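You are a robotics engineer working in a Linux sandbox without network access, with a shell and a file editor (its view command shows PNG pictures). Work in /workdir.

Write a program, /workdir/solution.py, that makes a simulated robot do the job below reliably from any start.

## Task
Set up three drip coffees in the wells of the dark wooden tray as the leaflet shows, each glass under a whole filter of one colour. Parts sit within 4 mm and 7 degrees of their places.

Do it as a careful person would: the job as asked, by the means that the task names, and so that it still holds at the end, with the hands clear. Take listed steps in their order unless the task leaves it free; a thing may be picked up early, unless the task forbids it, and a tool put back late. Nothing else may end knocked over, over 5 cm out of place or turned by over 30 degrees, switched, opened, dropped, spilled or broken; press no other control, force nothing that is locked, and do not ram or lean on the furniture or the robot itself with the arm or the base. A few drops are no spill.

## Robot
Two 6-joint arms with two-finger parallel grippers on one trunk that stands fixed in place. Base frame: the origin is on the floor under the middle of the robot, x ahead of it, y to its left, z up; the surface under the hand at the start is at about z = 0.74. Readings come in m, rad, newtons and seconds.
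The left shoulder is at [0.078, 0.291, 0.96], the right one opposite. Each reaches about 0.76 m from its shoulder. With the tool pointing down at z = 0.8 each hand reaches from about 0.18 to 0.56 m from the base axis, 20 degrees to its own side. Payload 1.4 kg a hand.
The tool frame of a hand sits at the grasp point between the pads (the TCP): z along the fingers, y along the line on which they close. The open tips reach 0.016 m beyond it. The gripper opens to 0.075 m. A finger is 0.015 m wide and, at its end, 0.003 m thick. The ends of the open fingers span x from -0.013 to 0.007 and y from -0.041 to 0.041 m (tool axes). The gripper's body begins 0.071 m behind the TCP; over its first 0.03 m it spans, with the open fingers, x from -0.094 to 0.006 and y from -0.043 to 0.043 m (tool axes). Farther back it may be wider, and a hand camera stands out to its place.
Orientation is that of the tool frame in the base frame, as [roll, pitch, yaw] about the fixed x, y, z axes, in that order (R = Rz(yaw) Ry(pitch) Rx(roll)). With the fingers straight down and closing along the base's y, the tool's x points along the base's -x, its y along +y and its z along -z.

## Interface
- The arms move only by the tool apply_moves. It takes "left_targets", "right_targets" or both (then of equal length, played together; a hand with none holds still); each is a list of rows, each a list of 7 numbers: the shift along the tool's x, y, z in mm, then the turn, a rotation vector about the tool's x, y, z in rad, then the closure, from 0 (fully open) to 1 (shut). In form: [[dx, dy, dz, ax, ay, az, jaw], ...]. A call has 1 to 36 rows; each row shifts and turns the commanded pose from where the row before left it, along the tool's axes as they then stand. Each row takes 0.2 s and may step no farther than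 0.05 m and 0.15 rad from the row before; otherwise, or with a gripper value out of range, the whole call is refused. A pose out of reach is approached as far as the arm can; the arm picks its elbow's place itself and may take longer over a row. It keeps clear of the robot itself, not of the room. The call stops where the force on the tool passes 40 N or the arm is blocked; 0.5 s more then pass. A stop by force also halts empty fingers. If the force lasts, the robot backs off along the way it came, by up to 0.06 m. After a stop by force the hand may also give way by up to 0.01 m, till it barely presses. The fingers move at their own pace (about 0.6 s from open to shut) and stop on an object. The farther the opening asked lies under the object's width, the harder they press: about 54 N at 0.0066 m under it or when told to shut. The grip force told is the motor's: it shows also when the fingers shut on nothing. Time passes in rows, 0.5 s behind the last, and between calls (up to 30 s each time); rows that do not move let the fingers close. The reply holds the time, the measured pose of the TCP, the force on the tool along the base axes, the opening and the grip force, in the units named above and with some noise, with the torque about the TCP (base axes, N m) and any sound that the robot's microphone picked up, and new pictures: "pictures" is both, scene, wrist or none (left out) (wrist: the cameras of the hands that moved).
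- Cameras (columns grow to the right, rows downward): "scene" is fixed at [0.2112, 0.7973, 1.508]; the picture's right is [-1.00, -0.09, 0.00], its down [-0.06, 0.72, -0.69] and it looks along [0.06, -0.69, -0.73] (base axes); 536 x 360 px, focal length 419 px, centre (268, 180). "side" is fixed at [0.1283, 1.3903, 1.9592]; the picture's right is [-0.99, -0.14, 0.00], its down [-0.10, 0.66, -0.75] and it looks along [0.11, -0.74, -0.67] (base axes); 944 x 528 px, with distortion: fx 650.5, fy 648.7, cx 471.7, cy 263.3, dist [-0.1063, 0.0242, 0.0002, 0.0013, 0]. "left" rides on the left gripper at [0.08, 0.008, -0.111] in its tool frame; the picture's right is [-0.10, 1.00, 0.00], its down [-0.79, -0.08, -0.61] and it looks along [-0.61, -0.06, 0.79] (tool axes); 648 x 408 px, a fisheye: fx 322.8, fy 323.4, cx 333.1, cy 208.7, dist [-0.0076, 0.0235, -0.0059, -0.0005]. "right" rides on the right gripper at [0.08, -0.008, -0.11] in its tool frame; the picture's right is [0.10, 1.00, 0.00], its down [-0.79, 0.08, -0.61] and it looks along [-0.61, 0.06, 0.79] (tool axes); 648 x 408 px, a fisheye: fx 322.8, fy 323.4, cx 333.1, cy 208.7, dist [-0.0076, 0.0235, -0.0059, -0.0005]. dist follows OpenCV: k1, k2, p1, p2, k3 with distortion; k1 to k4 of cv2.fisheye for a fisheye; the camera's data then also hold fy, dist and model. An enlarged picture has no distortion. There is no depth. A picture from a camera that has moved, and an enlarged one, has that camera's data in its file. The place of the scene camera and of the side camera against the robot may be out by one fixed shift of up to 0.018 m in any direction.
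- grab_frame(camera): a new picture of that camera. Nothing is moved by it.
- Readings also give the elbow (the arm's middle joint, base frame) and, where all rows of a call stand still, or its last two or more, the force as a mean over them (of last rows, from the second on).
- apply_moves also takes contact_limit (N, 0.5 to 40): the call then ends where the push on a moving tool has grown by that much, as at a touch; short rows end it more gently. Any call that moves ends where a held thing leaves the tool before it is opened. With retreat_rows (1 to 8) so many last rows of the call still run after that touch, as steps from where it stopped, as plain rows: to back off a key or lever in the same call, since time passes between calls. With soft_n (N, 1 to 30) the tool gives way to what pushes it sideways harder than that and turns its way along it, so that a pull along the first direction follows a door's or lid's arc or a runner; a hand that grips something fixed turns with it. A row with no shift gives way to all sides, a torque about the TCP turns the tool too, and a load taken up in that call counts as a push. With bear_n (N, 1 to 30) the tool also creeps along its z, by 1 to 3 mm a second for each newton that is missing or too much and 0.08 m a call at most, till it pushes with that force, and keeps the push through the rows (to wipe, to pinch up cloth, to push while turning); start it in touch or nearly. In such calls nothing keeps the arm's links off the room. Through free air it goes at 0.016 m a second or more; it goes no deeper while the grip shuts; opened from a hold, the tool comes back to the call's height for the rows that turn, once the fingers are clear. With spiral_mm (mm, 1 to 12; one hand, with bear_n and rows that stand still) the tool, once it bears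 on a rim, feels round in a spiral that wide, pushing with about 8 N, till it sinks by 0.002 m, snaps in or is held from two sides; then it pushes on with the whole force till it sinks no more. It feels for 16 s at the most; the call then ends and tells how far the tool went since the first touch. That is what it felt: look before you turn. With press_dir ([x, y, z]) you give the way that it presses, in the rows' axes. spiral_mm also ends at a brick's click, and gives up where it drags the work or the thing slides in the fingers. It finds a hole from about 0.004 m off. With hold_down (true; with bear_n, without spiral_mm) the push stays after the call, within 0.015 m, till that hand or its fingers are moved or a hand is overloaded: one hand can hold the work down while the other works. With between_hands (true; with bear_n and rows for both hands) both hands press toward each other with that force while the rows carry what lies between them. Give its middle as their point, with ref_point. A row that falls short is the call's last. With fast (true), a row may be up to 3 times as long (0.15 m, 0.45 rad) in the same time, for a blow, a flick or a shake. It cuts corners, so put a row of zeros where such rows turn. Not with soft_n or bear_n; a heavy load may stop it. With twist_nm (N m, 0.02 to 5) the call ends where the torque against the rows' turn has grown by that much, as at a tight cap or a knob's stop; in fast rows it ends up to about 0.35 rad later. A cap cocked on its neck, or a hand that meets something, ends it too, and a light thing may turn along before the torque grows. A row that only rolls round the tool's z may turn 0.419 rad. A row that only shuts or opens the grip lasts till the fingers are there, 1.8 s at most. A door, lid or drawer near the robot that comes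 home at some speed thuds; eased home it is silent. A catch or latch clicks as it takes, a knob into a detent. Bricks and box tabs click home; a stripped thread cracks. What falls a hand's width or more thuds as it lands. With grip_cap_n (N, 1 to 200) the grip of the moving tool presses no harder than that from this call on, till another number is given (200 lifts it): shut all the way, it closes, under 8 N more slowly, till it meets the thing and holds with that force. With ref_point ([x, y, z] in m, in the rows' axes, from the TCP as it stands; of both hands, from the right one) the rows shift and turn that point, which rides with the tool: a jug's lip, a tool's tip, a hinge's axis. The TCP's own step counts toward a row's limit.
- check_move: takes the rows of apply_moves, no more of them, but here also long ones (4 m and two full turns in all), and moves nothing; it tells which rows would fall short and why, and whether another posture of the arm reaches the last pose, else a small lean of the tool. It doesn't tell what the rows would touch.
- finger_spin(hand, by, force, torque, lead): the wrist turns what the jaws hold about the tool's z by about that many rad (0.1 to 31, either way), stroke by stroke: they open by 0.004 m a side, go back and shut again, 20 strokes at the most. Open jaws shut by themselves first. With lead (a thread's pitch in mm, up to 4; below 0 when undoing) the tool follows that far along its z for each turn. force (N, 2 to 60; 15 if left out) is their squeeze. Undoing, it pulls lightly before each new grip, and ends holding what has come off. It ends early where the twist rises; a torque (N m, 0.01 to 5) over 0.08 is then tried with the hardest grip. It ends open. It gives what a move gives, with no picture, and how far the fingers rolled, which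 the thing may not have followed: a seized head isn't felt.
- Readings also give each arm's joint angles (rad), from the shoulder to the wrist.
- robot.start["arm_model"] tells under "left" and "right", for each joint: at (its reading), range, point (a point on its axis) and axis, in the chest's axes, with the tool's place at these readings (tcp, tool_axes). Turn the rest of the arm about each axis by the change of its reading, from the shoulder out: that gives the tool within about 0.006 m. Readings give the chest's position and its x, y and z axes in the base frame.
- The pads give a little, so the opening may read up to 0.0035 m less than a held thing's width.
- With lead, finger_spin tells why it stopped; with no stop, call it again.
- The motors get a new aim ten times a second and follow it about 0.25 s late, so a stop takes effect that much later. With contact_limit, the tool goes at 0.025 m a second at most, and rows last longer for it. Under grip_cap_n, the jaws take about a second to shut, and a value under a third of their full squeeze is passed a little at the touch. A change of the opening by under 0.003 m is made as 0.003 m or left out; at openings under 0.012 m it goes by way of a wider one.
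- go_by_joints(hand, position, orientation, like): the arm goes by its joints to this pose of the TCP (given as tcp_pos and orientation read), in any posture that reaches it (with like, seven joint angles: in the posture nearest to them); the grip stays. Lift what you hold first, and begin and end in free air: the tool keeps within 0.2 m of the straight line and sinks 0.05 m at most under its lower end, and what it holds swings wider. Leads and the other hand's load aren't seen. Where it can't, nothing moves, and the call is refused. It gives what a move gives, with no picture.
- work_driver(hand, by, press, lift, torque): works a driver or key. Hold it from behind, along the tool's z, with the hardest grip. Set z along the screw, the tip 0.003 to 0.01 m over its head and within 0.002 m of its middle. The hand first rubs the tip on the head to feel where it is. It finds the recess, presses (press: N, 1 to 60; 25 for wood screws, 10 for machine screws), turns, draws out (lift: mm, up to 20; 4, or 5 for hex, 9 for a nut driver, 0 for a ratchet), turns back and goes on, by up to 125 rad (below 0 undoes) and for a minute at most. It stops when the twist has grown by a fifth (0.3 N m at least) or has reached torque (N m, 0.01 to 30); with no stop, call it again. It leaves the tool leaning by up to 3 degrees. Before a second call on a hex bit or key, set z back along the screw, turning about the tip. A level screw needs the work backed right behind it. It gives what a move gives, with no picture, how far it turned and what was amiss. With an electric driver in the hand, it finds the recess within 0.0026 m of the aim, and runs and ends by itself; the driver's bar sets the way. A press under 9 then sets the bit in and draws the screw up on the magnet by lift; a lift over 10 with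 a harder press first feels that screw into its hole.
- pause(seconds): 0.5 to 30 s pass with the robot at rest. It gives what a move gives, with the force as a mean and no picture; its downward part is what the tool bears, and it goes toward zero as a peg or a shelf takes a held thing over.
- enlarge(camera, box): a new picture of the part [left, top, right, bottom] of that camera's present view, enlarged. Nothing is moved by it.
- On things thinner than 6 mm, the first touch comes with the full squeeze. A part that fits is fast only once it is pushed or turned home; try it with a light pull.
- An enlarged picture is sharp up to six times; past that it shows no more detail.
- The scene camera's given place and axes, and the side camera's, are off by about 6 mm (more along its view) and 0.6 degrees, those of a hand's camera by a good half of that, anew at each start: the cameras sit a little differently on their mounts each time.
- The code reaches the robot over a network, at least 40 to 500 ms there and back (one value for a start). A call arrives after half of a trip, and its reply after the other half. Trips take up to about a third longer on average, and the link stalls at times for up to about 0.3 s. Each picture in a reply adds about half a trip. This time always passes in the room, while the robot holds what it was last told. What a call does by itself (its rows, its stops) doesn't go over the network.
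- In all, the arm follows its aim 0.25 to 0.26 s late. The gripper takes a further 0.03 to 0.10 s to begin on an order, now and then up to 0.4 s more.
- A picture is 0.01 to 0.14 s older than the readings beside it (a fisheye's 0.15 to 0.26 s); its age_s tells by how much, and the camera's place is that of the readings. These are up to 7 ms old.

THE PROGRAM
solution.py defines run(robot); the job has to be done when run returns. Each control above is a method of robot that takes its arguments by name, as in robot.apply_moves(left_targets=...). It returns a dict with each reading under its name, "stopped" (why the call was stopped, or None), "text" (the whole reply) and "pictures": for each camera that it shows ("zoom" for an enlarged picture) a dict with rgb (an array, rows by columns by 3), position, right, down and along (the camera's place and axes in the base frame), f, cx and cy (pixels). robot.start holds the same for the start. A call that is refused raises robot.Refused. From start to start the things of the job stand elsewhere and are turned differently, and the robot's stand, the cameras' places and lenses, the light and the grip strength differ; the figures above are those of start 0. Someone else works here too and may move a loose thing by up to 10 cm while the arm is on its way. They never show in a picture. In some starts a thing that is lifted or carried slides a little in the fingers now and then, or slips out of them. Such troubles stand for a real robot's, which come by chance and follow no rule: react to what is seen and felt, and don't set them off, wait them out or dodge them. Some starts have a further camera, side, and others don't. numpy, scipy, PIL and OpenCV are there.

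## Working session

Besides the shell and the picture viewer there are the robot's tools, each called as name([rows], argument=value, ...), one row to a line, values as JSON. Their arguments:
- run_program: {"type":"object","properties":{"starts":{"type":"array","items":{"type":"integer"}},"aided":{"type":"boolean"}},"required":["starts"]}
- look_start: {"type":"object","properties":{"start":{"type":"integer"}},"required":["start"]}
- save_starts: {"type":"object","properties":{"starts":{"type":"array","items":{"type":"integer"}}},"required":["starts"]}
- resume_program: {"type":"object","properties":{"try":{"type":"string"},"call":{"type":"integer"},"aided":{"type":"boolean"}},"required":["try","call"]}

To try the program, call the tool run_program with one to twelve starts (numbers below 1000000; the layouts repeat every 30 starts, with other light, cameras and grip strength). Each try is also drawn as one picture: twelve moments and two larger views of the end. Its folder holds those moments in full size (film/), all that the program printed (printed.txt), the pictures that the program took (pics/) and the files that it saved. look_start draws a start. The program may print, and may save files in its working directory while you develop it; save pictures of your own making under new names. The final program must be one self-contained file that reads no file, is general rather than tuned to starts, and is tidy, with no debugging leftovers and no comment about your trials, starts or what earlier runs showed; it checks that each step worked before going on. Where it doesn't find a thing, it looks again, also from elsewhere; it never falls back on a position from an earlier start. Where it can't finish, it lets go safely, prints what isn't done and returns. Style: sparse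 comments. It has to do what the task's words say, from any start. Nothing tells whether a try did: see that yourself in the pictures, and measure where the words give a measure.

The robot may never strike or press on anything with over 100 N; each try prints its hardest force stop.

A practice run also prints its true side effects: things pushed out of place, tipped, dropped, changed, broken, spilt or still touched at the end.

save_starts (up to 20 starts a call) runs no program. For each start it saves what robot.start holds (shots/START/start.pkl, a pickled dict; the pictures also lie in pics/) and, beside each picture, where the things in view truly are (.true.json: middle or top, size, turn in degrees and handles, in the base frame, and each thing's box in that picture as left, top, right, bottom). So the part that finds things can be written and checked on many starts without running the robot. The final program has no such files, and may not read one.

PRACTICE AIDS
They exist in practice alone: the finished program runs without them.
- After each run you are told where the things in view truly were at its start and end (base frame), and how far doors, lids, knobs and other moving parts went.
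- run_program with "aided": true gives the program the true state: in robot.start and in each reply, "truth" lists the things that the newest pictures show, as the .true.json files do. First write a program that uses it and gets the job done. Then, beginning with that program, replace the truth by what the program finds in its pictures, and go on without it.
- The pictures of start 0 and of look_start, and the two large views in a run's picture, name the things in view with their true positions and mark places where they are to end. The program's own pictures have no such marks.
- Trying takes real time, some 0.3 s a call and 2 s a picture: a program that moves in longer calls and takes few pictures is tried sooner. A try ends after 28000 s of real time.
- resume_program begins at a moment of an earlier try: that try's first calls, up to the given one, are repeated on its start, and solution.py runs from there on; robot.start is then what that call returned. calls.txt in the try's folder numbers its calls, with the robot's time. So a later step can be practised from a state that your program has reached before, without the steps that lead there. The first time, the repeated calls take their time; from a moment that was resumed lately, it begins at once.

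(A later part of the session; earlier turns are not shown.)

View /workdir/v/a.png

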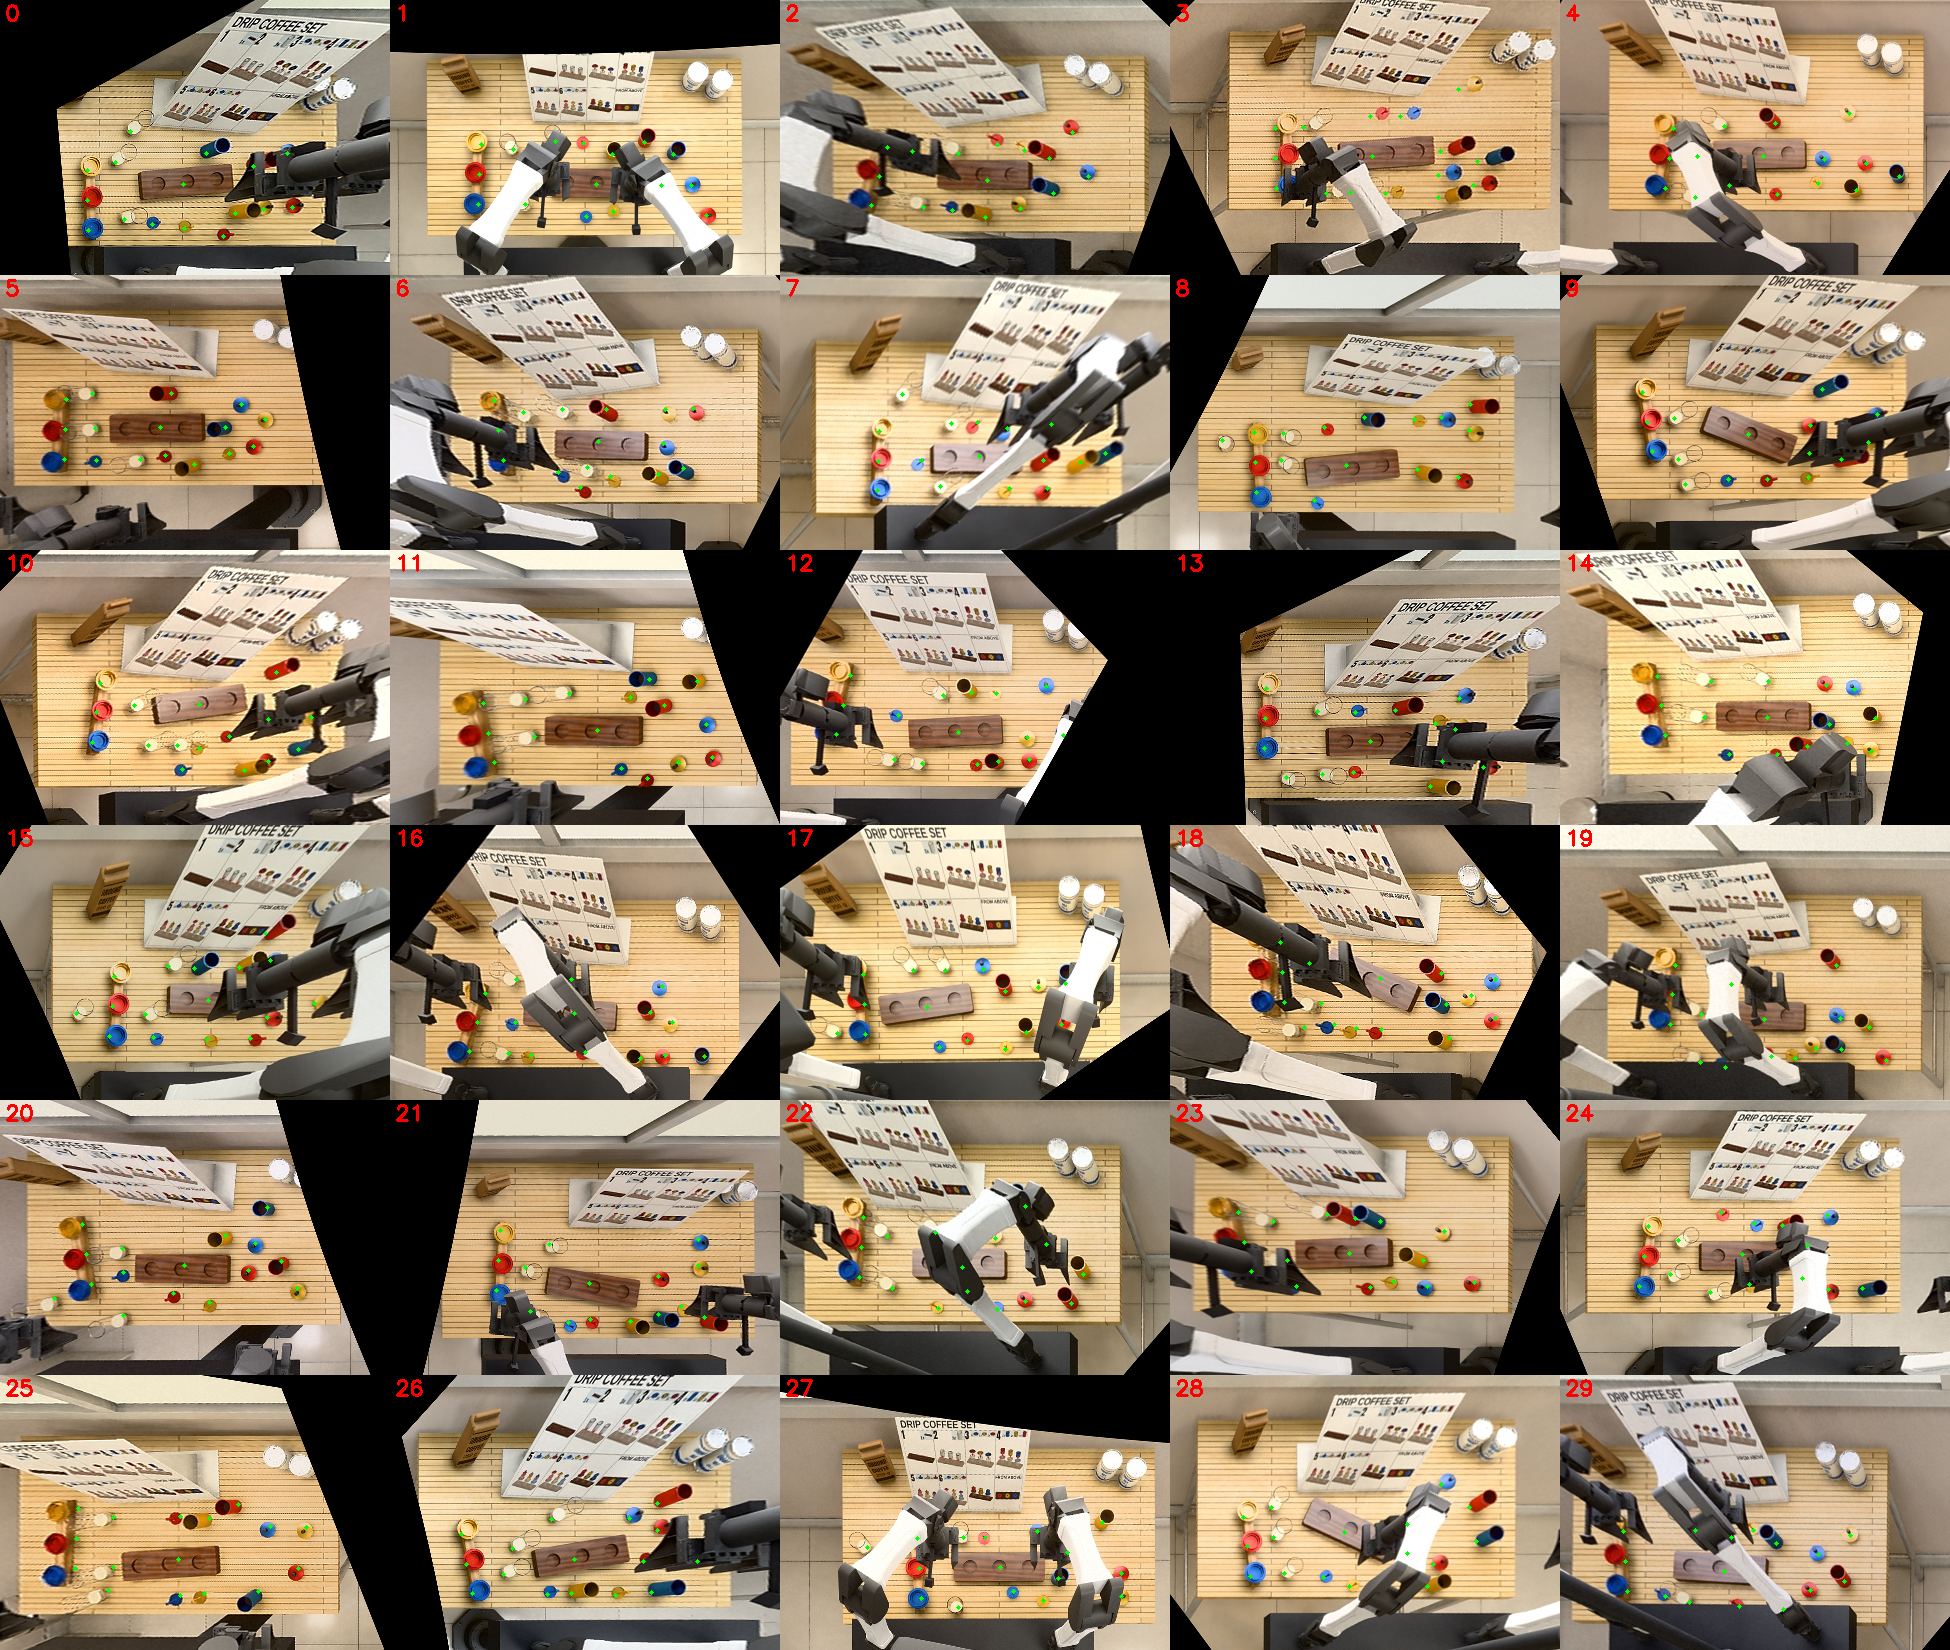

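```bash
cd /workdir && ls -la . dev runs && cat dev/kin0.py && cat tools.py
```

```text
.:
total 44
drwxr-xr-x  8 agent agent 4096 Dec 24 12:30 .
drwxr-xr-x 22 root  root  4096 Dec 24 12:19 ..
drwxr-xr-x  2 agent agent 4096 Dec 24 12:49 dev
drwxr-xr-x  2 agent agent 4096 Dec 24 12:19 pics
drwxr-xr-x 15 agent agent 4096 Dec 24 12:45 runs
drwxr-xr-x 42 agent agent 4096 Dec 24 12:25 shots
-rw-r--r--  1 agent agent 6117 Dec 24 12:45 solution.py
drwxr-xr-x  3 agent agent 4096 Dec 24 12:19 start0
-rw-r--r--  1 agent agent 1391 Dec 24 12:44 tools.py
drwxr-xr-x  2 agent agent 4096 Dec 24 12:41 v

dev:
total 184
drwxr-xr-x 2 agent agent   4096 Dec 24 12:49 .
drwxr-xr-x 8 agent agent   4096 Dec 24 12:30 ..
-rw-r--r-- 1 agent agent   1650 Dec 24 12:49 bird.py
-rw-r--r-- 1 agent agent 146234 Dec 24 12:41 cal1.pkl
-rw-r--r-- 1 agent agent   3655 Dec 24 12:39 cal1.py
-rw-r--r-- 1 agent agent    895 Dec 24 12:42 cal2.py
-rw-r--r-- 1 agent agent   1940 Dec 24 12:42 cal3.py
-rw-r--r-- 1 agent agent   4210 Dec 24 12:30 kin0.py
-rw-r--r-- 1 agent agent   5662 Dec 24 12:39 vis0.py

runs:
total 60
drwxr-xr-x 15 agent agent 4096 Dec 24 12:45 .
drwxr-xr-x  8 agent agent 4096 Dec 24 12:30 ..
drwxr-xr-x  4 agent agent 4096 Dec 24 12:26 003_start5
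drwxr-xr-x  4 agent agent 4096 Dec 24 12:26 004_start5
drwxr-xr-x  4 agent agent 4096 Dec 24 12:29 005_start0
drwxr-xr-x  4 agent agent 4096 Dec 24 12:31 006_start5
drwxr-xr-x  4 agent agent 4096 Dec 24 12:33 007_start5
drwxr-xr-x  4 agent agent 4096 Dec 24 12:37 008_start0
drwxr-xr-x  4 agent agent 4096 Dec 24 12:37 008_start12
drwxr-xr-x  4 agent agent 4096 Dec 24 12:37 008_start2
drwxr-xr-x  4 agent agent 4096 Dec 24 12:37 008_start7
drwxr-xr-x  4 agent agent 4096 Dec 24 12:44 009_start3
drwxr-xr-x  4 agent agent 4096 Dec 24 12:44 009_start4
drwxr-xr-x  4 agent agent 4096 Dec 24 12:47 010_start3
drwxr-xr-x  4 agent agent 4096 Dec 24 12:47 010_start8
import numpy as np, time, pickle
from scipy.spatial.transform import Rotation as Ro
UP = np.array([0.0, 0.0, 1.0])
def unit(v):
    v = np.asarray(v, float)
    return v / np.linalg.norm(v, axis=-1, keepdims=True)
def rot(v): return Ro.from_rotvec(v).as_matrix()
def rotvec(R): return Ro.from_matrix(R).as_rotvec()
def tool_rot(heading, tilt):
    c, s, ct, st = np.cos(heading), np.sin(heading), np.cos(tilt), np.sin(tilt)
    return np.array([[-ct * c, -s, st * c], [-ct * s, c, st * s], [-st, 0.0, -ct]])
class Chain:
    def __init__(self, model, chest):
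        P = np.array(model["point"]) + chest
        A = np.array(model["axis"]); q = np.array(model["at"]); rng = np.array(model["range"])
        tcp = np.array(model["tcp"]) + chest; R = np.array(model["tool_axes"]).T
        self.base = np.array([P[0, 0], P[0, 1], P[1, 2]])
        n = unit(A[1]); out = np.cross(n, UP)
        flat = lambda v: np.array([v @ out, v[2]])
        self.reach0 = flat(P[1] - self.base)[0]
        wrist = P[6] + unit(A[6]) * ((P[5] - P[6]) @ unit(A[6]))
        self.links = [np.linalg.norm(flat(v)) for v in (P[3] - P[1], P[4] - P[3], wrist - P[4])]
        self.wrist = R.T @ (wrist - tcp)
        now = self.ik(tcp, R)[0]
        sign = np.sign([A[0, 2], 1, 1, 1, A[5] @ np.cross(R[:, 2], n), A[6] @ R[:, 2]])
        k = [0, 1, 3, 4, 5, 6]
        self.now=now; self.q=q[k]
        lim = now[:, None] + (rng[k] - q[k, None]) * sign[:, None]
        self.lo, self.hi = lim.min(1), lim.max(1)
    def ik(self, p, R):
        w = p + R @ self.wrist - self.base
        az = np.arctan2(w[..., 1], w[..., 0])
        out = np.stack([np.cos(az), np.sin(az), 0 * az], -1)
        n = np.stack([-np.sin(az), np.cos(az), 0 * az], -1)
        z, y = R[..., 2], R[..., 1]
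        pitch = np.arctan2((z * out).sum(-1), z[..., 2]) % (2 * np.pi)
        yaw = np.arcsin(np.clip((z * n).sum(-1), -1, 1))
        side = np.cross(n, z); side = side / np.maximum(np.linalg.norm(side, axis=-1, keepdims=True), 1e-9)
        roll = np.arctan2(-(y * side).sum(-1), (y * np.cross(z, side)).sum(-1))
        a, b, c = self.links
        r = (w * out).sum(-1) - self.reach0 - c * np.sin(pitch)
        h = w[..., 2] - c * np.cos(pitch)
        d = np.hypot(r, h)
        bend = np.arccos(np.clip((d * d - a * a - b * b) / (2 * a * b), -1, 1))
        sh = np.arctan2(r, h) - np.arctan2(b * np.sin(bend), a + b * np.cos(bend))
        return np.stack([az, sh, bend, pitch - sh - bend, yaw, roll], -1), a + b - d
    def fk(self, q):
        az, sh, bend, wp, yaw, roll = q
        out = np.array([np.cos(az), np.sin(az), 0]); 
        ang = np.cumsum([sh, bend, wp])
        w = self.base + out * (self.reach0 + np.sin(ang) @ self.links) + UP * (np.cos(ang) @ self.links)
        R = rot(az * UP) @ rot([0, ang[2], 0]) @ rot([-yaw, 0, 0]) @ rot(roll * UP)
        return w - R @ self.wrist, R
class Hand:
    def __init__(s, robot, name):
        s.robot, s.name = robot, name
        s.ch = Chain(robot.start["arm_model"][name], np.array(robot.start["chest position"]))
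        s.read(robot.start); s.cp, s.cR = s.p.copy(), s.R.copy(); s.jaw = 0.0
    def read(s, r):
        s.r = r; s.p = np.array(r[s.name + "_tcp_pos"]); s.R = Ro.from_euler("xyz", r[s.name + "_orientation"]).as_matrix()
    def go(s, p, R, step=0.04, still=1, **k):
        p = np.array(p, float); rv = rotvec(s.cR.T @ R); n = int(max(np.linalg.norm(p - s.cp) / step, np.linalg.norm(rv) / 0.12)) + 1
        rows = []; p0, R0 = s.cp, s.cR
        for i in range(1, n + 1):
            pi, Ri = p0 + (p - p0) * i / n, R0 @ rot(rv * i / n)
            rows.append([*map(float, s.cR.T @ (pi - s.cp) * 1000), *map(float, rotvec(s.cR.T @ Ri)), s.jaw]); s.cp, s.cR = pi, Ri
        rows += [[0] * 6 + [s.jaw]] * still
        for i in range(0, len(rows), 36):
            r = s.robot.apply_moves(**{s.name + "_targets": rows[i:i + 36]}, **k)
        s.read(r)
        if r["stopped"]: print("STOP", r["stopped"])
        return r
    def radial(s, p):
        d = np.array(p) - s.ch.base
        return np.arctan2(d[1], d[0])
    def settle(s, p, R, n=2):
        for i in range(n):
            r = s.go(s.cp + (p - s.p), rot(rotvec(R @ s.R.T)) @ s.cR)
        return r
import pickle, json, glob, numpy as np, cv2
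def mont(ims, n):
    ims=list(ims)
    h=max(i.shape[0] for i in ims); w=max(i.shape[1] for i in ims)
    ims=[np.pad(i,((0,h-i.shape[0]),(0,w-i.shape[1]),(0,0))) for i in ims]
    while len(ims)%n: ims.append(np.zeros_like(ims[0]))
    return np.vstack([np.hstack(ims[i:i+n]) for i in range(0,len(ims),n)])
def start(i): return pickle.load(open(f'/workdir/shots/{i}/start.pkl','rb'))
def truth(i):
    T=[]
    for f in glob.glob(f'/workdir/shots/{i}/pics/*.true.json'):
        for t in json.load(open(f))['things']:
            if not any(u['name']==t['name'] and np.allclose(u['centre'],t['centre'],atol=.003) for u in T): T.append(t)
    return T
def plot(series, w=900, h=230, lim=None, title=''):
    im=np.full((h,w,3),255,np.uint8); lo,hi=lim or (min(map(np.min,series)),max(map(np.max,series)))
    Y=lambda y:int(h-10-(y-lo)/(hi-lo+1e-9)*(h-20))
    for y in np.arange(np.ceil(lo),hi,max(1,round((hi-lo)/10))): cv2.line(im,(0,Y(y)),(w,Y(y)),(220,220,220)); cv2.putText(im,'%g'%y,(0,Y(y)),0,.35,(0,0,0))
    for s,c in zip(series,[(0,0,0),(0,0,255),(255,0,0),(0,160,0),(200,0,200),(0,150,200)]):
        P=np.array([(int(20+i*(w-30)/len(s)),Y(y)) for i,y in enumerate(s)]); cv2.polylines(im,[P],False,c,1,cv2.LINE_AA)
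        for p in P: cv2.circle(im,tuple(map(int,p)),1,c,-1)
    cv2.putText(im,title,(40,15),0,.5,(0,0,0)); return im
```

```bash
cd /workdir && cat dev/vis0.py && cat dev/cal1.py
```

```text
import numpy as np, cv2
from scipy.spatial.transform import Rotation as Ro
UP = np.array([0.0, 0.0, 1.0])
def unit(v):
    v = np.asarray(v, float)
    return v / np.maximum(np.linalg.norm(v, axis=-1, keepdims=True),1e-12)
def rot(v): return Ro.from_rotvec(v).as_matrix()
def rotvec(R): return Ro.from_matrix(R).as_rotvec()
SH = dict(
 press=dict(body=[(0,0),(24.5,0),(24.5,3.5),(23.3,3.5),(23.3,1.5),(2.5,1.5),(2.5,19),(5.5,21),(5.5,32.3),(0,32.3)],
            rings=[(24.5,0),(24.5,3.5),(5.5,32.3)], sides=[(5.5,22,5.5,31),(2.5,5,2.5,18)]),
 lid=dict(body=[(0,0),(25,0),(25,6),(31,6),(31,7.2),(5,11.5),(5,15),(7,17),(7,27.5),(0,27.5)],
            rings=[(31,6),(31,7.2),(7,27.5),(7,17)], sides=[(7,18,7,26)]),
 chamber=dict(body=[(0,0),(26.5,0),(27.7,2.5),(27.7,53.5),(29.3,53.5),(29.3,56),(26.3,56),(26.3,15),(0,15)],
            rings=[(27.7,2.5),(29.3,56),(26.3,56)], sides=[(27.7,5,27.7,52)]),
 plate=dict(body=[(0,0),(25.5,0),(25.5,6),(41,6),(41,9),(39.8,9),(39.8,7.5),(31,7.5),(31,16),(29.3,16),(29.3,7.5),(24,7.5),(24,1.5),(0,1.5)],
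            rings=[(41,6),(41,9),(31,16),(29.3,16),(31,7.5)], sides=[]),
 glass=dict(body=[(0,9),(23.5,9),(24.5,20),(0,20)],
            rings=[(31,78),(29,78),(24.5,20),(23.5,9),(26,0)], sides=[(26.5,6,30.8,75)]),
)
def hidden(body, P, C):
    """P (n,3), C (3) in part frame, mm"""
    D = C - P; L = np.linalg.norm(D, axis=1); D = D / L[:, None]
    b = np.array(body, float); r0, z0 = b[:-1].T; dr, dz = np.diff(b, axis=0).T
    dz = np.where(np.abs(dz) < .01, .01, dz)
    k = dr / dz
    R0 = r0 + k * (P[:, 2:3] - z0); R1 = k * D[:, 2:3]
    A = (D[:, :2] ** 2).sum(1)[:, None] - R1 ** 2; B = (P[:, :2] * D[:, :2]).sum(1)[:, None] - R0 * R1; Cc = (P[:, :2] ** 2).sum(1)[:, None] - R0 ** 2
    disc = B * B - A * Cc; s = np.sqrt(np.maximum(disc, 0)); out = np.zeros(len(P), bool)
    for sg in (1, -1):
        t = (-B + sg * s) / A; u = (P[:, 2:3] + t * D[:, 2:3] - z0) / dz
        out |= ((disc > 0) & (t > .25) & (t < L[:, None]) & (u >= 0) & (u <= 1)).any(1)
    return out
def contour(kind, C, sh=None):
    s = (sh or SH)[kind]; P, T, ids = [], [], []
    for i, (r, z) in enumerate(s['rings']):
        a = np.linspace(0, 2 * np.pi, int(max(16, r * 2.4)), endpoint=False)
        P.append(np.c_[r * np.cos(a), r * np.sin(a), z + 0 * a]); T.append(np.c_[-np.sin(a), np.cos(a), 0 * a]); ids.append(0 * a + i)
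    for i, (r0, z0, r1, z1) in enumerate(s['sides']):
        k = (r1 - r0) / (z1 - z0); c = (r0 + k * (C[2] - z0)) / np.hypot(*C[:2])
        if abs(c) > .95: continue
        for sg in (1, -1):
            a = np.arctan2(C[1], C[0]) + sg * np.arccos(c); z = np.linspace(z0, z1, int((z1 - z0) / 2.5) + 2); r = r0 + k * (z - z0) + .02
            P.append(np.c_[r * np.cos(a), r * np.sin(a), z]); T.append(np.tile(unit([k * np.cos(a), k * np.sin(a), 1]), (len(z), 1))); ids.append(0 * z + 10 + i)
    P, T, ids = np.vstack(P), np.vstack(T), np.concatenate(ids).astype(int)
    ok = ~hidden(s['body'], P, C)
    return P[ok], T[ok], ids[ok]
class View:
    def __init__(s, pic):
        s.rgb = pic['rgb']; s.p = np.array(pic['position'], float)
        U, _, V = np.linalg.svd(np.array([pic['right'], pic['down'], pic['along']]).T); s.R = U @ V
        s.p0, s.R0 = s.p.copy(), s.R.copy()
        s.f = pic['f']; s.c = np.array([pic['cx'], pic['cy']]) - .5
        im = cv2.GaussianBlur(s.rgb.astype(np.float32), (0, 0), .8); l = np.log(im + 12)
        s.feat = np.dstack([l.mean(2) * .6, (l[..., 0] - l[..., 1]) * 1.5, (l[..., 2] - l[..., 1]) * 1.2]).astype(np.float32)
        s.free = cv2.erode((cv2.GaussianBlur(im.max(2), (0, 0), 1) > 0).astype(np.uint8), np.ones((9, 9)), borderValue=0)
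    def px(s, X):
        Y = (X - s.p) @ s.R
        return s.c + s.f * Y[..., :2] / np.maximum(Y[..., 2:], 1e-3)
    def samp(s, im, uv):
        return cv2.remap(im, uv[..., 0].astype(np.float32), uv[..., 1].astype(np.float32), cv2.INTER_LINEAR, borderMode=cv2.BORDER_REPLICATE)
def frame(axis):
    v = np.cross(UP, axis); n = np.linalg.norm(v)
    return rot(v / n * np.arctan2(n, axis[2])) if n > 1e-9 else np.eye(3)
def points(v, kind, pos, axis=UP, sh=None):
    F = frame(axis); P, T, ids = contour(kind, F.T @ (v.p - pos) * 1000, sh)
    X = pos + P @ F.T / 1000; uv = v.px(X); t = unit(v.px(X + T @ F.T * 1e-4) - uv); n = np.c_[t[:, 1], -t[:, 0]]
    ok = (uv > 5).all(1) & (uv < np.array(v.rgb.shape[1::-1]) - 6).all(1) & ((X - v.p) @ v.R[:, 2] > .03)
    ok[ok] = v.free[uv[ok, 1].astype(int), uv[ok, 0].astype(int)] > 0
    Y = (X - v.p) @ v.R
    G = (np.c_[n, -(n * Y[:, :2]).sum(1) / Y[:, 2]] * v.f / Y[:, 2:]) @ v.R.T
    return X[ok], uv[ok], n[ok], G[ok], ids[ok]
def profile(v, uv, n, W):
    s = np.arange(-W - .5, W + 1, .5); t = np.c_[-n[:, 1], n[:, 0]]
    I = sum(v.samp(v.feat, uv[:, None] + s[:, None] * n[:, None] + k * t[:, None]) for k in (-2, 0, 2)) / 3
    return s[1:-1], np.linalg.norm(I[:, 2:] - I[:, :-2], axis=2)
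def measure(v, uv, n, sig):
    s, g = profile(v, uv, n, np.ceil(2.5 * sig + 1))
    pk = np.zeros_like(g, bool); pk[:, 1:-1] = (g[:, 1:-1] >= g[:, :-2]) & (g[:, 1:-1] > g[:, 2:])
    w = pk * g * g / (g * g + .03 ** 2) * np.exp(-.5 * (s / sig) ** 2)
    j = np.clip(w.argmax(1), 1, len(s) - 2); i = np.arange(len(j)); a, b, c = g[i, j - 1], g[i, j], g[i, j + 1]
    return s[j] + .25 * (a - c) / np.minimum(a - 2 * b + c, -1e-6) * pk[i, j], w[i, j], b
def draw(v, objs, sh=None, k=1):
    im = cv2.resize(v.rgb[:, :, ::-1].copy(), None, fx=k, fy=k, interpolation=cv2.INTER_CUBIC)
    for o in objs:
        for u in points(v, *o, sh=sh)[1]: cv2.circle(im, tuple(((u + .5) * k * 16 - 8).astype(int)), 14, (0, 255, 0), -1, cv2.LINE_AA, 4)
    return im
import sys; sys.path.insert(0,'dev'); sys.path.insert(0,'.')
from vis0 import *; from tools import *
def objs_of(T): return [(t['name'].split()[-1],np.array([*t['centre'][:2],t['foot_top_z'][0]]),UP) for t in T if 'tray' not in t['name']]
def mask_fingers(v):
    d=(cv2.GaussianBlur(v.rgb.max(2),(0,0),1.5)<95)&(v.rgb.max(2).astype(int)-v.rgb.min(2)<38)
    d=cv2.morphologyEx(d.astype(np.uint8),cv2.MORPH_OPEN,np.ones((5,5)))
    n,lab=cv2.connectedComponents(d); m=np.isin(lab,[l for l in set(lab[-3]) if l])
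    v.free&=1-cv2.dilate(m.astype(np.uint8),np.ones((11,11)))
def omaps(v,tol):
    gx=cv2.Sobel(v.feat,-1,1,0)/8; gy=cv2.Sobel(v.feat,-1,0,1)/8
    a=(gx*gx-gy*gy).sum(2); b=2*(gx*gy).sum(2); m=(gx*gx+gy*gy).sum(2)+.03**2
    M=[np.maximum((a*np.cos(2*t)+b*np.sin(2*t))/m,0)**2 for t in np.arange(12)*np.pi/12]
    return np.array([cv2.GaussianBlur(cv2.dilate(x.astype(np.float32),np.ones((tol,tol)))-cv2.blur(cv2.dilate(x.astype(np.float32),np.ones((tol,tol))),(31,31))*.7,(0,0),1.5) for x in M])
def coarse(v,objs,tcp):
    P=[points(v,*o) for o in objs]; X=np.vstack([p[0] for p in P])[::2]; n=np.vstack([p[2] for p in P])[::2]
    if len(X)<60: return False
    b=np.round(np.arctan2(n[:,1],n[:,0])/np.pi*12).astype(int)%12; M=omaps(v,7); H=v.rgb.shape[0]
    def score(W,D):
        Rs=Ro.from_rotvec(W).as_matrix(); ps=tcp+Rs@(v.p0-tcp)+D; Y=np.einsum('knj,kji->kni',X-ps[:,None],Rs@v.R0)
        uv=np.clip(v.c+v.f*Y[...,:2]/Y[...,2:],0,H-1).astype(int); return M[b,uv[...,1],uv[...,0]].mean(1)
    rs=np.random.RandomState(0); x=np.c_[rs.randn(8000,3)*.045,rs.randn(8000,3)*.005]
    for it in range(7):
        s=score(x[:,:3],x[:,3:]); top=x[np.argsort(-s)[:40 if it<3 else 10]]
        x=np.repeat(top,2500//len(top),0); x=np.vstack([top,x+rs.randn(len(x),6)*np.r_[[.012]*3,[.002]*3]*.7**it])
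    Rw=rot(top[0,:3]); v.p=tcp+Rw@(v.p0-tcp)+top[0,3:]; v.R=Rw@v.R0; return True
def refine(v,objs,sh=None,sigs=(4,3,2,1.5,1,1,1)):
    off=np.zeros((len(objs),3))
    for sig in sigs:
        N=6+2*len(objs); H=np.diag(np.r_[[1/.02**2]*3,[1/.1**2]*3,[1/.0004**2]*(N-6)]); g=np.zeros(N); g[6:]=-off[:,:2].ravel()/.0004**2; ws=[]
        for k,o in enumerate(objs):
            X,uv,n,G,ids=points(v,o[0],o[1]+off[k],o[2],sh)
            if len(X)<15: continue
            d,w,_=measure(v,uv,n,sig); J=np.zeros((len(X),N)); J[:,:3]=-G; J[:,3:6]=-np.cross(X-v.p,G); J[:,6+2*k:8+2*k]=G[:,:2]
            H+=J.T@(J*w[:,None])/(sig**2*2); g+=J.T@(w*d)/(sig**2*2); ws.append(w)
        if not ws: return 0,0,None,off
        x=np.linalg.solve(H,g); v.p=v.p+x[:3]; v.R=rot(x[3:6])@v.R; off[:,:2]+=x[6:].reshape(-1,2)
    return np.concatenate(ws).mean(),len(ws),np.linalg.inv(H)[:6,:6],off
if __name__=='__main__':
    np.set_printoptions(precision=1,suppress=True,linewidth=160)
    res=[]
    for st in sys.argv[1:]:
        D=pickle.load(open(glob.glob(f'runs/008_start{st}/cal.pkl')[0],'rb')); objs=objs_of(D['truth']); ims=[]
        for i,d in enumerate(D['views']):
            if d['tag']!='wide': continue
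            v=View(d['pic']); mask_fingers(v)
            if not coarse(v,objs,d['p']): continue
            q,n,C,off=refine(v,objs)
            dR=v.R@v.R0.T; dt=v.p+dR@(d['p']-v.p0)-d['p']
            print(st,i,d['hand'],'q %.2f'%q,n,'rot',np.degrees(rotvec(dR)),'tool',np.degrees(d['R'].T@rotvec(dR)),'tcp',dt*1000,'sd',np.degrees(np.sqrt(np.diag(C)[3:])))
            res.append(dict(st=st,i=i,q=q,n=n,p=v.p,R=v.R,p0=v.p0,R0=v.R0,C=C,off=off,d={k:x for k,x in d.items() if k!='pic'}))
            ims.append(draw(v,objs))
        cv2.imwrite(f'v/cal{st}.png',mont(ims[::4],3))
    pickle.dump(res,open('dev/cal1.pkl','wb'))
```

```bash
cd /workdir && cat dev/cal2.py dev/cal3.py dev/bird.py; cat solution.py | tail -n 80
```

```text
import sys; sys.path.insert(0,'dev'); sys.path.insert(0,'.')
from kin0 import *; from tools import *
np.set_printoptions(precision=1,suppress=True,linewidth=170,floatmode='fixed',sign=' ')
res=pickle.load(open('dev/cal1.pkl','rb'))
f=lambda a:' '.join('%5.1f'%x for x in a)
for st in ('2','7'):
  D=pickle.load(open(f'runs/008_start{st}/cal.pkl','rb'))
  for h in ('left','right'):
    ch=Chain(D['start']['arm_model'][h],np.array(D['start']['chest position']))
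    print(st,h,'   q | cmd-read | true-read')
    for r in res:
        d=r['d']
        if r['st']!=st or d['hand']!=h: continue
        dR=r['R']@r['R0'].T; p=r['p']+dR@(d['p']-r['p0'])
        q=ch.ik(d['p'],d['R'])[0]; qc=ch.ik(d['cp'],d['cR'])[0]; qt=ch.ik(p,dR@d['R'])[0]
        print(' '.join('%4.0f'%x for x in np.degrees(q)),'|',' '.join('%5.2f'%x for x in np.degrees(qc-q)),'|',f(np.degrees(qt-q)),'|',f((p-d['p'])*1000))
import sys; sys.path.insert(0,'dev'); sys.path.insert(0,'.')
from kin0 import *; from tools import *
res=pickle.load(open('dev/cal1.pkl','rb'))
f=lambda a:' '.join('%5.1f'%x for x in a)
def jac(ch,q):
    p,R=ch.fk(q); J=[]
    for e in np.eye(6)*1e-5:
        p2,R2=ch.fk(q+e); J.append(np.r_[p2-p,rotvec(R2@R.T)]/1e-5)
    return np.array(J).T
for mode in ('dq','dq+tool','dq+tool+base','dq+tool+sag','dq+tool+back','dq+tool+sag+back','dq+tool+sag+back+base'):
 tot=[]
 for st in ('0','2','7','12'):
  D=pickle.load(open(f'runs/008_start{st}/cal.pkl','rb'))
  for h in ('left','right'):
    ch=Chain(D['start']['arm_model'][h],np.array(D['start']['chest position'])); A=[];b=[]
    for r in res:
        d=r['d']
        if r['st']!=st or d['hand']!=h or r['q']<.5 or r['n']<4: continue
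        dR=r['R']@r['R0'].T; p=r['p']+dR@(d['p']-r['p0'])
        q=ch.ik(d['p'],d['R'])[0]; qc=ch.ik(d['cp'],d['cR'])[0]; J=jac(ch,q); cols=[J*.04]
        Z=np.zeros((3,3))
        if 'tool' in mode: cols+=[np.vstack([d['R'],Z])*.005,np.vstack([Z,d['R']])*.04]
        if 'base' in mode: cols+=[np.vstack([np.eye(3),Z])*.005]
        if 'sag' in mode: cols+=[J[:,1:5]*J[2,1:5]*.05]
        if 'back' in mode: cols+=[J*np.clip((qc-q)/.005,-1,1)*.01]
        w=np.array([1e3]*3+[1/.004]*3)
        A.append(np.hstack(cols)*w[:,None]); b.append(np.r_[p-d['p'],rotvec(dR)]*w)
    A=np.array(A);b=np.array(b); E=[]
    sol=lambda A,b:np.linalg.solve(np.einsum('nij,nik->jk',A,A)+np.eye(A.shape[2]),np.einsum('nij,ni->j',A,b))
    for i in range(len(A)):
        k=np.arange(len(A))!=i; E.append((b[i]-A[i]@sol(A[k],b[k]))*[1,1,1,.229,.229,.229])
    tot+=E
    if mode in('dq+tool','dq+tool+sag+back'): x=sol(A,b); print('  ',st,h[0],f(np.sqrt(np.mean(np.square(E),0))),'|',f(np.degrees(x[:6]*.04)),'|',f(x[6:9]*5),'|',f(np.degrees(x[9:12]*.04)),'|',f(x[12:]))
 print(mode,f(np.sqrt(np.mean(np.square(tot),0))),'median',f(np.median(np.abs(tot),0)*1.48))
import sys; sys.path.insert(0,'.')
from tools import *
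def proj(p,X):
    Y=(X-p['position'])@np.array([p['right'],p['down'],p['along']]).T; x=Y[...,0]/Y[...,2]; y=Y[...,1]/Y[...,2]
    if 'dist' in p and p['model']=='radial':
        k1,k2,p1,p2,k3=p['dist']; r=x*x+y*y; s=1+k1*r+k2*r*r; x,y=x*s+2*p1*x*y+p2*(r+2*x*x),y*s+p1*(r+2*y*y)+2*p2*x*y
    return np.stack([p['cx']+p['f']*x,p['cy']+p.get('fy',p['f'])*y],-1)
ims=[]; k=250
xx,yy=np.meshgrid(np.arange(1.15,.05,-1/k),np.arange(.78,-.78,-1/k),indexing='ij')
for i in range(30):
    s=start(i); T=truth(i); far=[]
    for t in T:
        c=np.array(t['centre'][:2]); d=min(np.hypot(*(c-[.06,y])) for y in (.3,-.3))
        if d>.6 and 'tray' not in t['name']: far.append('%s %.3f'%(t['name'].split()[-1],d))
    tr=[t for t in T if 'tray' in t['name']][0]; a=np.radians(tr['yaw']); u=np.array([np.cos(a),np.sin(a)]); u*=np.sign(u[1])
    W=[np.array(tr['centre'][:2])+u*.115*j for j in (1,0,-1)]
    print(i,'wells L',*['%.2f'%np.hypot(*(w-[.06,.3])) for w in W],'R',*['%.2f'%np.hypot(*(w-[.06,-.3])) for w in W],sorted(far,key=lambda s:s[-5:])[::-1], 'dist' in s['pictures']['scene'])
    p=min((s['pictures'][c] for c in ('scene','side')),key=lambda p:(p['position'][0]>.68)*1+np.linalg.norm(p['position']-[.6,0,.74])/p['f']*100+p['along'][2])
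    uv=proj(p,np.dstack([xx,yy,0*xx+.74])).astype(np.float32)
    im=cv2.remap(p['rgb'][:,:,::-1].copy(),uv[...,0],uv[...,1],cv2.INTER_CUBIC)
    for t in T: cv2.circle(im,(int((.78-t['centre'][1])*k),int((1.15-t['centre'][0])*k)),2,(0,255,0),-1)
    cv2.putText(im,str(i),(5,20),0,.7,(0,0,255),2); ims.append(im)
cv2.imwrite('v/a.png',mont(ims,5))
        pitch = np.arctan2((z * out).sum(-1), z[..., 2]) % (2 * np.pi)
        yaw = np.arcsin(np.clip((z * n).sum(-1), -1, 1))
        side = np.cross(n, z); side = side / np.maximum(np.linalg.norm(side, axis=-1, keepdims=True), 1e-9)
        roll = np.arctan2(-(y * side).sum(-1), (y * np.cross(z, side)).sum(-1))
        a, b, c = self.links
        r = (w * out).sum(-1) - self.reach0 - c * np.sin(pitch)
        h = w[..., 2] - c * np.cos(pitch)
        d = np.hypot(r, h)
        bend = np.arccos(np.clip((d * d - a * a - b * b) / (2 * a * b), -1, 1))
        sh = np.arctan2(r, h) - np.arctan2(b * np.sin(bend), a + b * np.cos(bend))
        return np.stack([az, sh, bend, pitch - sh - bend, yaw, roll], -1), a + b - d
    def fk(self, q):
        az, sh, bend, wp, yaw, roll = q
        out = np.array([np.cos(az), np.sin(az), 0]); 
        ang = np.cumsum([sh, bend, wp])
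        w = self.base + out * (self.reach0 + np.sin(ang) @ self.links) + UP * (np.cos(ang) @ self.links)
        R = rot(az * UP) @ rot([0, ang[2], 0]) @ rot([-yaw, 0, 0]) @ rot(roll * UP)
        return w - R @ self.wrist, R
class Hand:
    def __init__(s, robot, name):
        s.robot, s.name = robot, name
        s.ch = Chain(robot.start["arm_model"][name], np.array(robot.start["chest position"]))
        s.read(robot.start); s.cp, s.cR = s.p.copy(), s.R.copy(); s.jaw = 0.0
    def read(s, r):
        s.r = r; s.p = np.array(r[s.name + "_tcp_pos"]); s.R = Ro.from_euler("xyz", r[s.name + "_orientation"]).as_matrix()
    def go(s, p, R, step=0.04, still=1, **k):
        p = np.array(p, float); rv = rotvec(s.cR.T @ R); n = int(max(np.linalg.norm(p - s.cp) / step, np.linalg.norm(rv) / 0.12)) + 1
        rows = []; p0, R0 = s.cp, s.cR
        for i in range(1, n + 1):
            pi, Ri = p0 + (p - p0) * i / n, R0 @ rot(rv * i / n)
            rows.append([*map(float, s.cR.T @ (pi - s.cp) * 1000), *map(float, rotvec(s.cR.T @ Ri)), s.jaw]); s.cp, s.cR = pi, Ri
        rows += [[0] * 6 + [s.jaw]] * still
        for i in range(0, len(rows), 36):
            r = s.robot.apply_moves(**{s.name + "_targets": rows[i:i + 36]}, **k)
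        s.read(r)
        if r["stopped"]: print("STOP", r["stopped"])
        return r
    def radial(s, p):
        d = np.array(p) - s.ch.base
        return np.arctan2(d[1], d[0])
    def settle(s, p, R, n=2):
        for i in range(n):
            r = s.go(s.cp + (p - s.p), rot(rotvec(R @ s.R.T)) @ s.cR)
        return r
LAG=np.radians([.3,.8,.5,.55,.55,.45])
def run(robot):
    H=Hand(robot,'left'); log=[]; rs=np.random.RandomState(1); raw=[]
    ik=lambda p,R:H.ch.ik(p,R)[0]
    def go(p,R,**k):
        H.go(p,R,**k); raw.append((ik(H.cp,H.cR),ik(H.p,H.R),H.r['time_s']))
    H.go([.4,.3,.95],tool_rot(0,.4)); q0=ik(H.cp,H.cR)
    for a in (2,-1.6,1.3,-1,.8,-.6,.4,-.2,0): go(*H.ch.fk(q0+a*LAG),still=0)
    for i in range(6): go(H.cp+[.00001,0,0],H.cR,still=0); print('tiny',(H.p*1000).round(1),end=' ')
    for it in range(18):
        var=it%3
        p=np.array([rs.uniform(.35,.56),rs.uniform(.1,.4),.89]); R=tool_rot(H.radial(p)+rs.uniform(-.3,.3),rs.uniform(.35,.6))
        go(p+UP*.06,R); go(p+UP*.03,R,step=.015); 
        def step(t,g=1.,ff=0):
            if ff:
                qc,qm,qt=ik(H.cp,H.cR),ik(H.p,H.R),ik(t,R); e=qt-qm
                want=LAG*np.clip(e/np.radians(.25),-1,1); have=np.clip(qc-qm-H.bias,-LAG,LAG)
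                extra=np.where(np.abs(want)>have*np.sign(e),want-have,0)*np.clip(np.abs(e)/np.radians(.25),0,1)
                go(*H.ch.fk(qc+e*g+extra*ff),step=.01,still=0)
            else: go(H.cp+(t-H.p)*g,H.cR,step=.004,still=0)
            return (H.p-t)*1000
        H.bias=0
        ff=.6 if var==2 else 0
        step(p+UP*.02,1,ff); n=0
        for n in range(8):
            e=step(p+UP*.012,1 if n==0 else .8,ff)
            if np.hypot(*e[:2])<.6 and abs(e[2])<2: break
        es=[e]
        if var==0: es.append(step(p))
        else:
            for z in (.009,.006,.003,0): es.append(step(p+UP*z,.9,ff))
        log.append((var,n+1,es))
    for v in range(3):
        L=[l for l in log if l[0]==v]; E=np.array([l[2] for l in L])
        print('\nvar',v,'iters',[l[1] for l in L],'lat rms',np.sqrt((E[:,:,:2]**2).sum(2).mean(0)).round(2),'max',np.hypot(E[:,:,0],E[:,:,1]).max(0).round(2),'z',E[:,-1,2].round(1),end='')
    pickle.dump((log,raw),open('fine.pkl','wb'))
```

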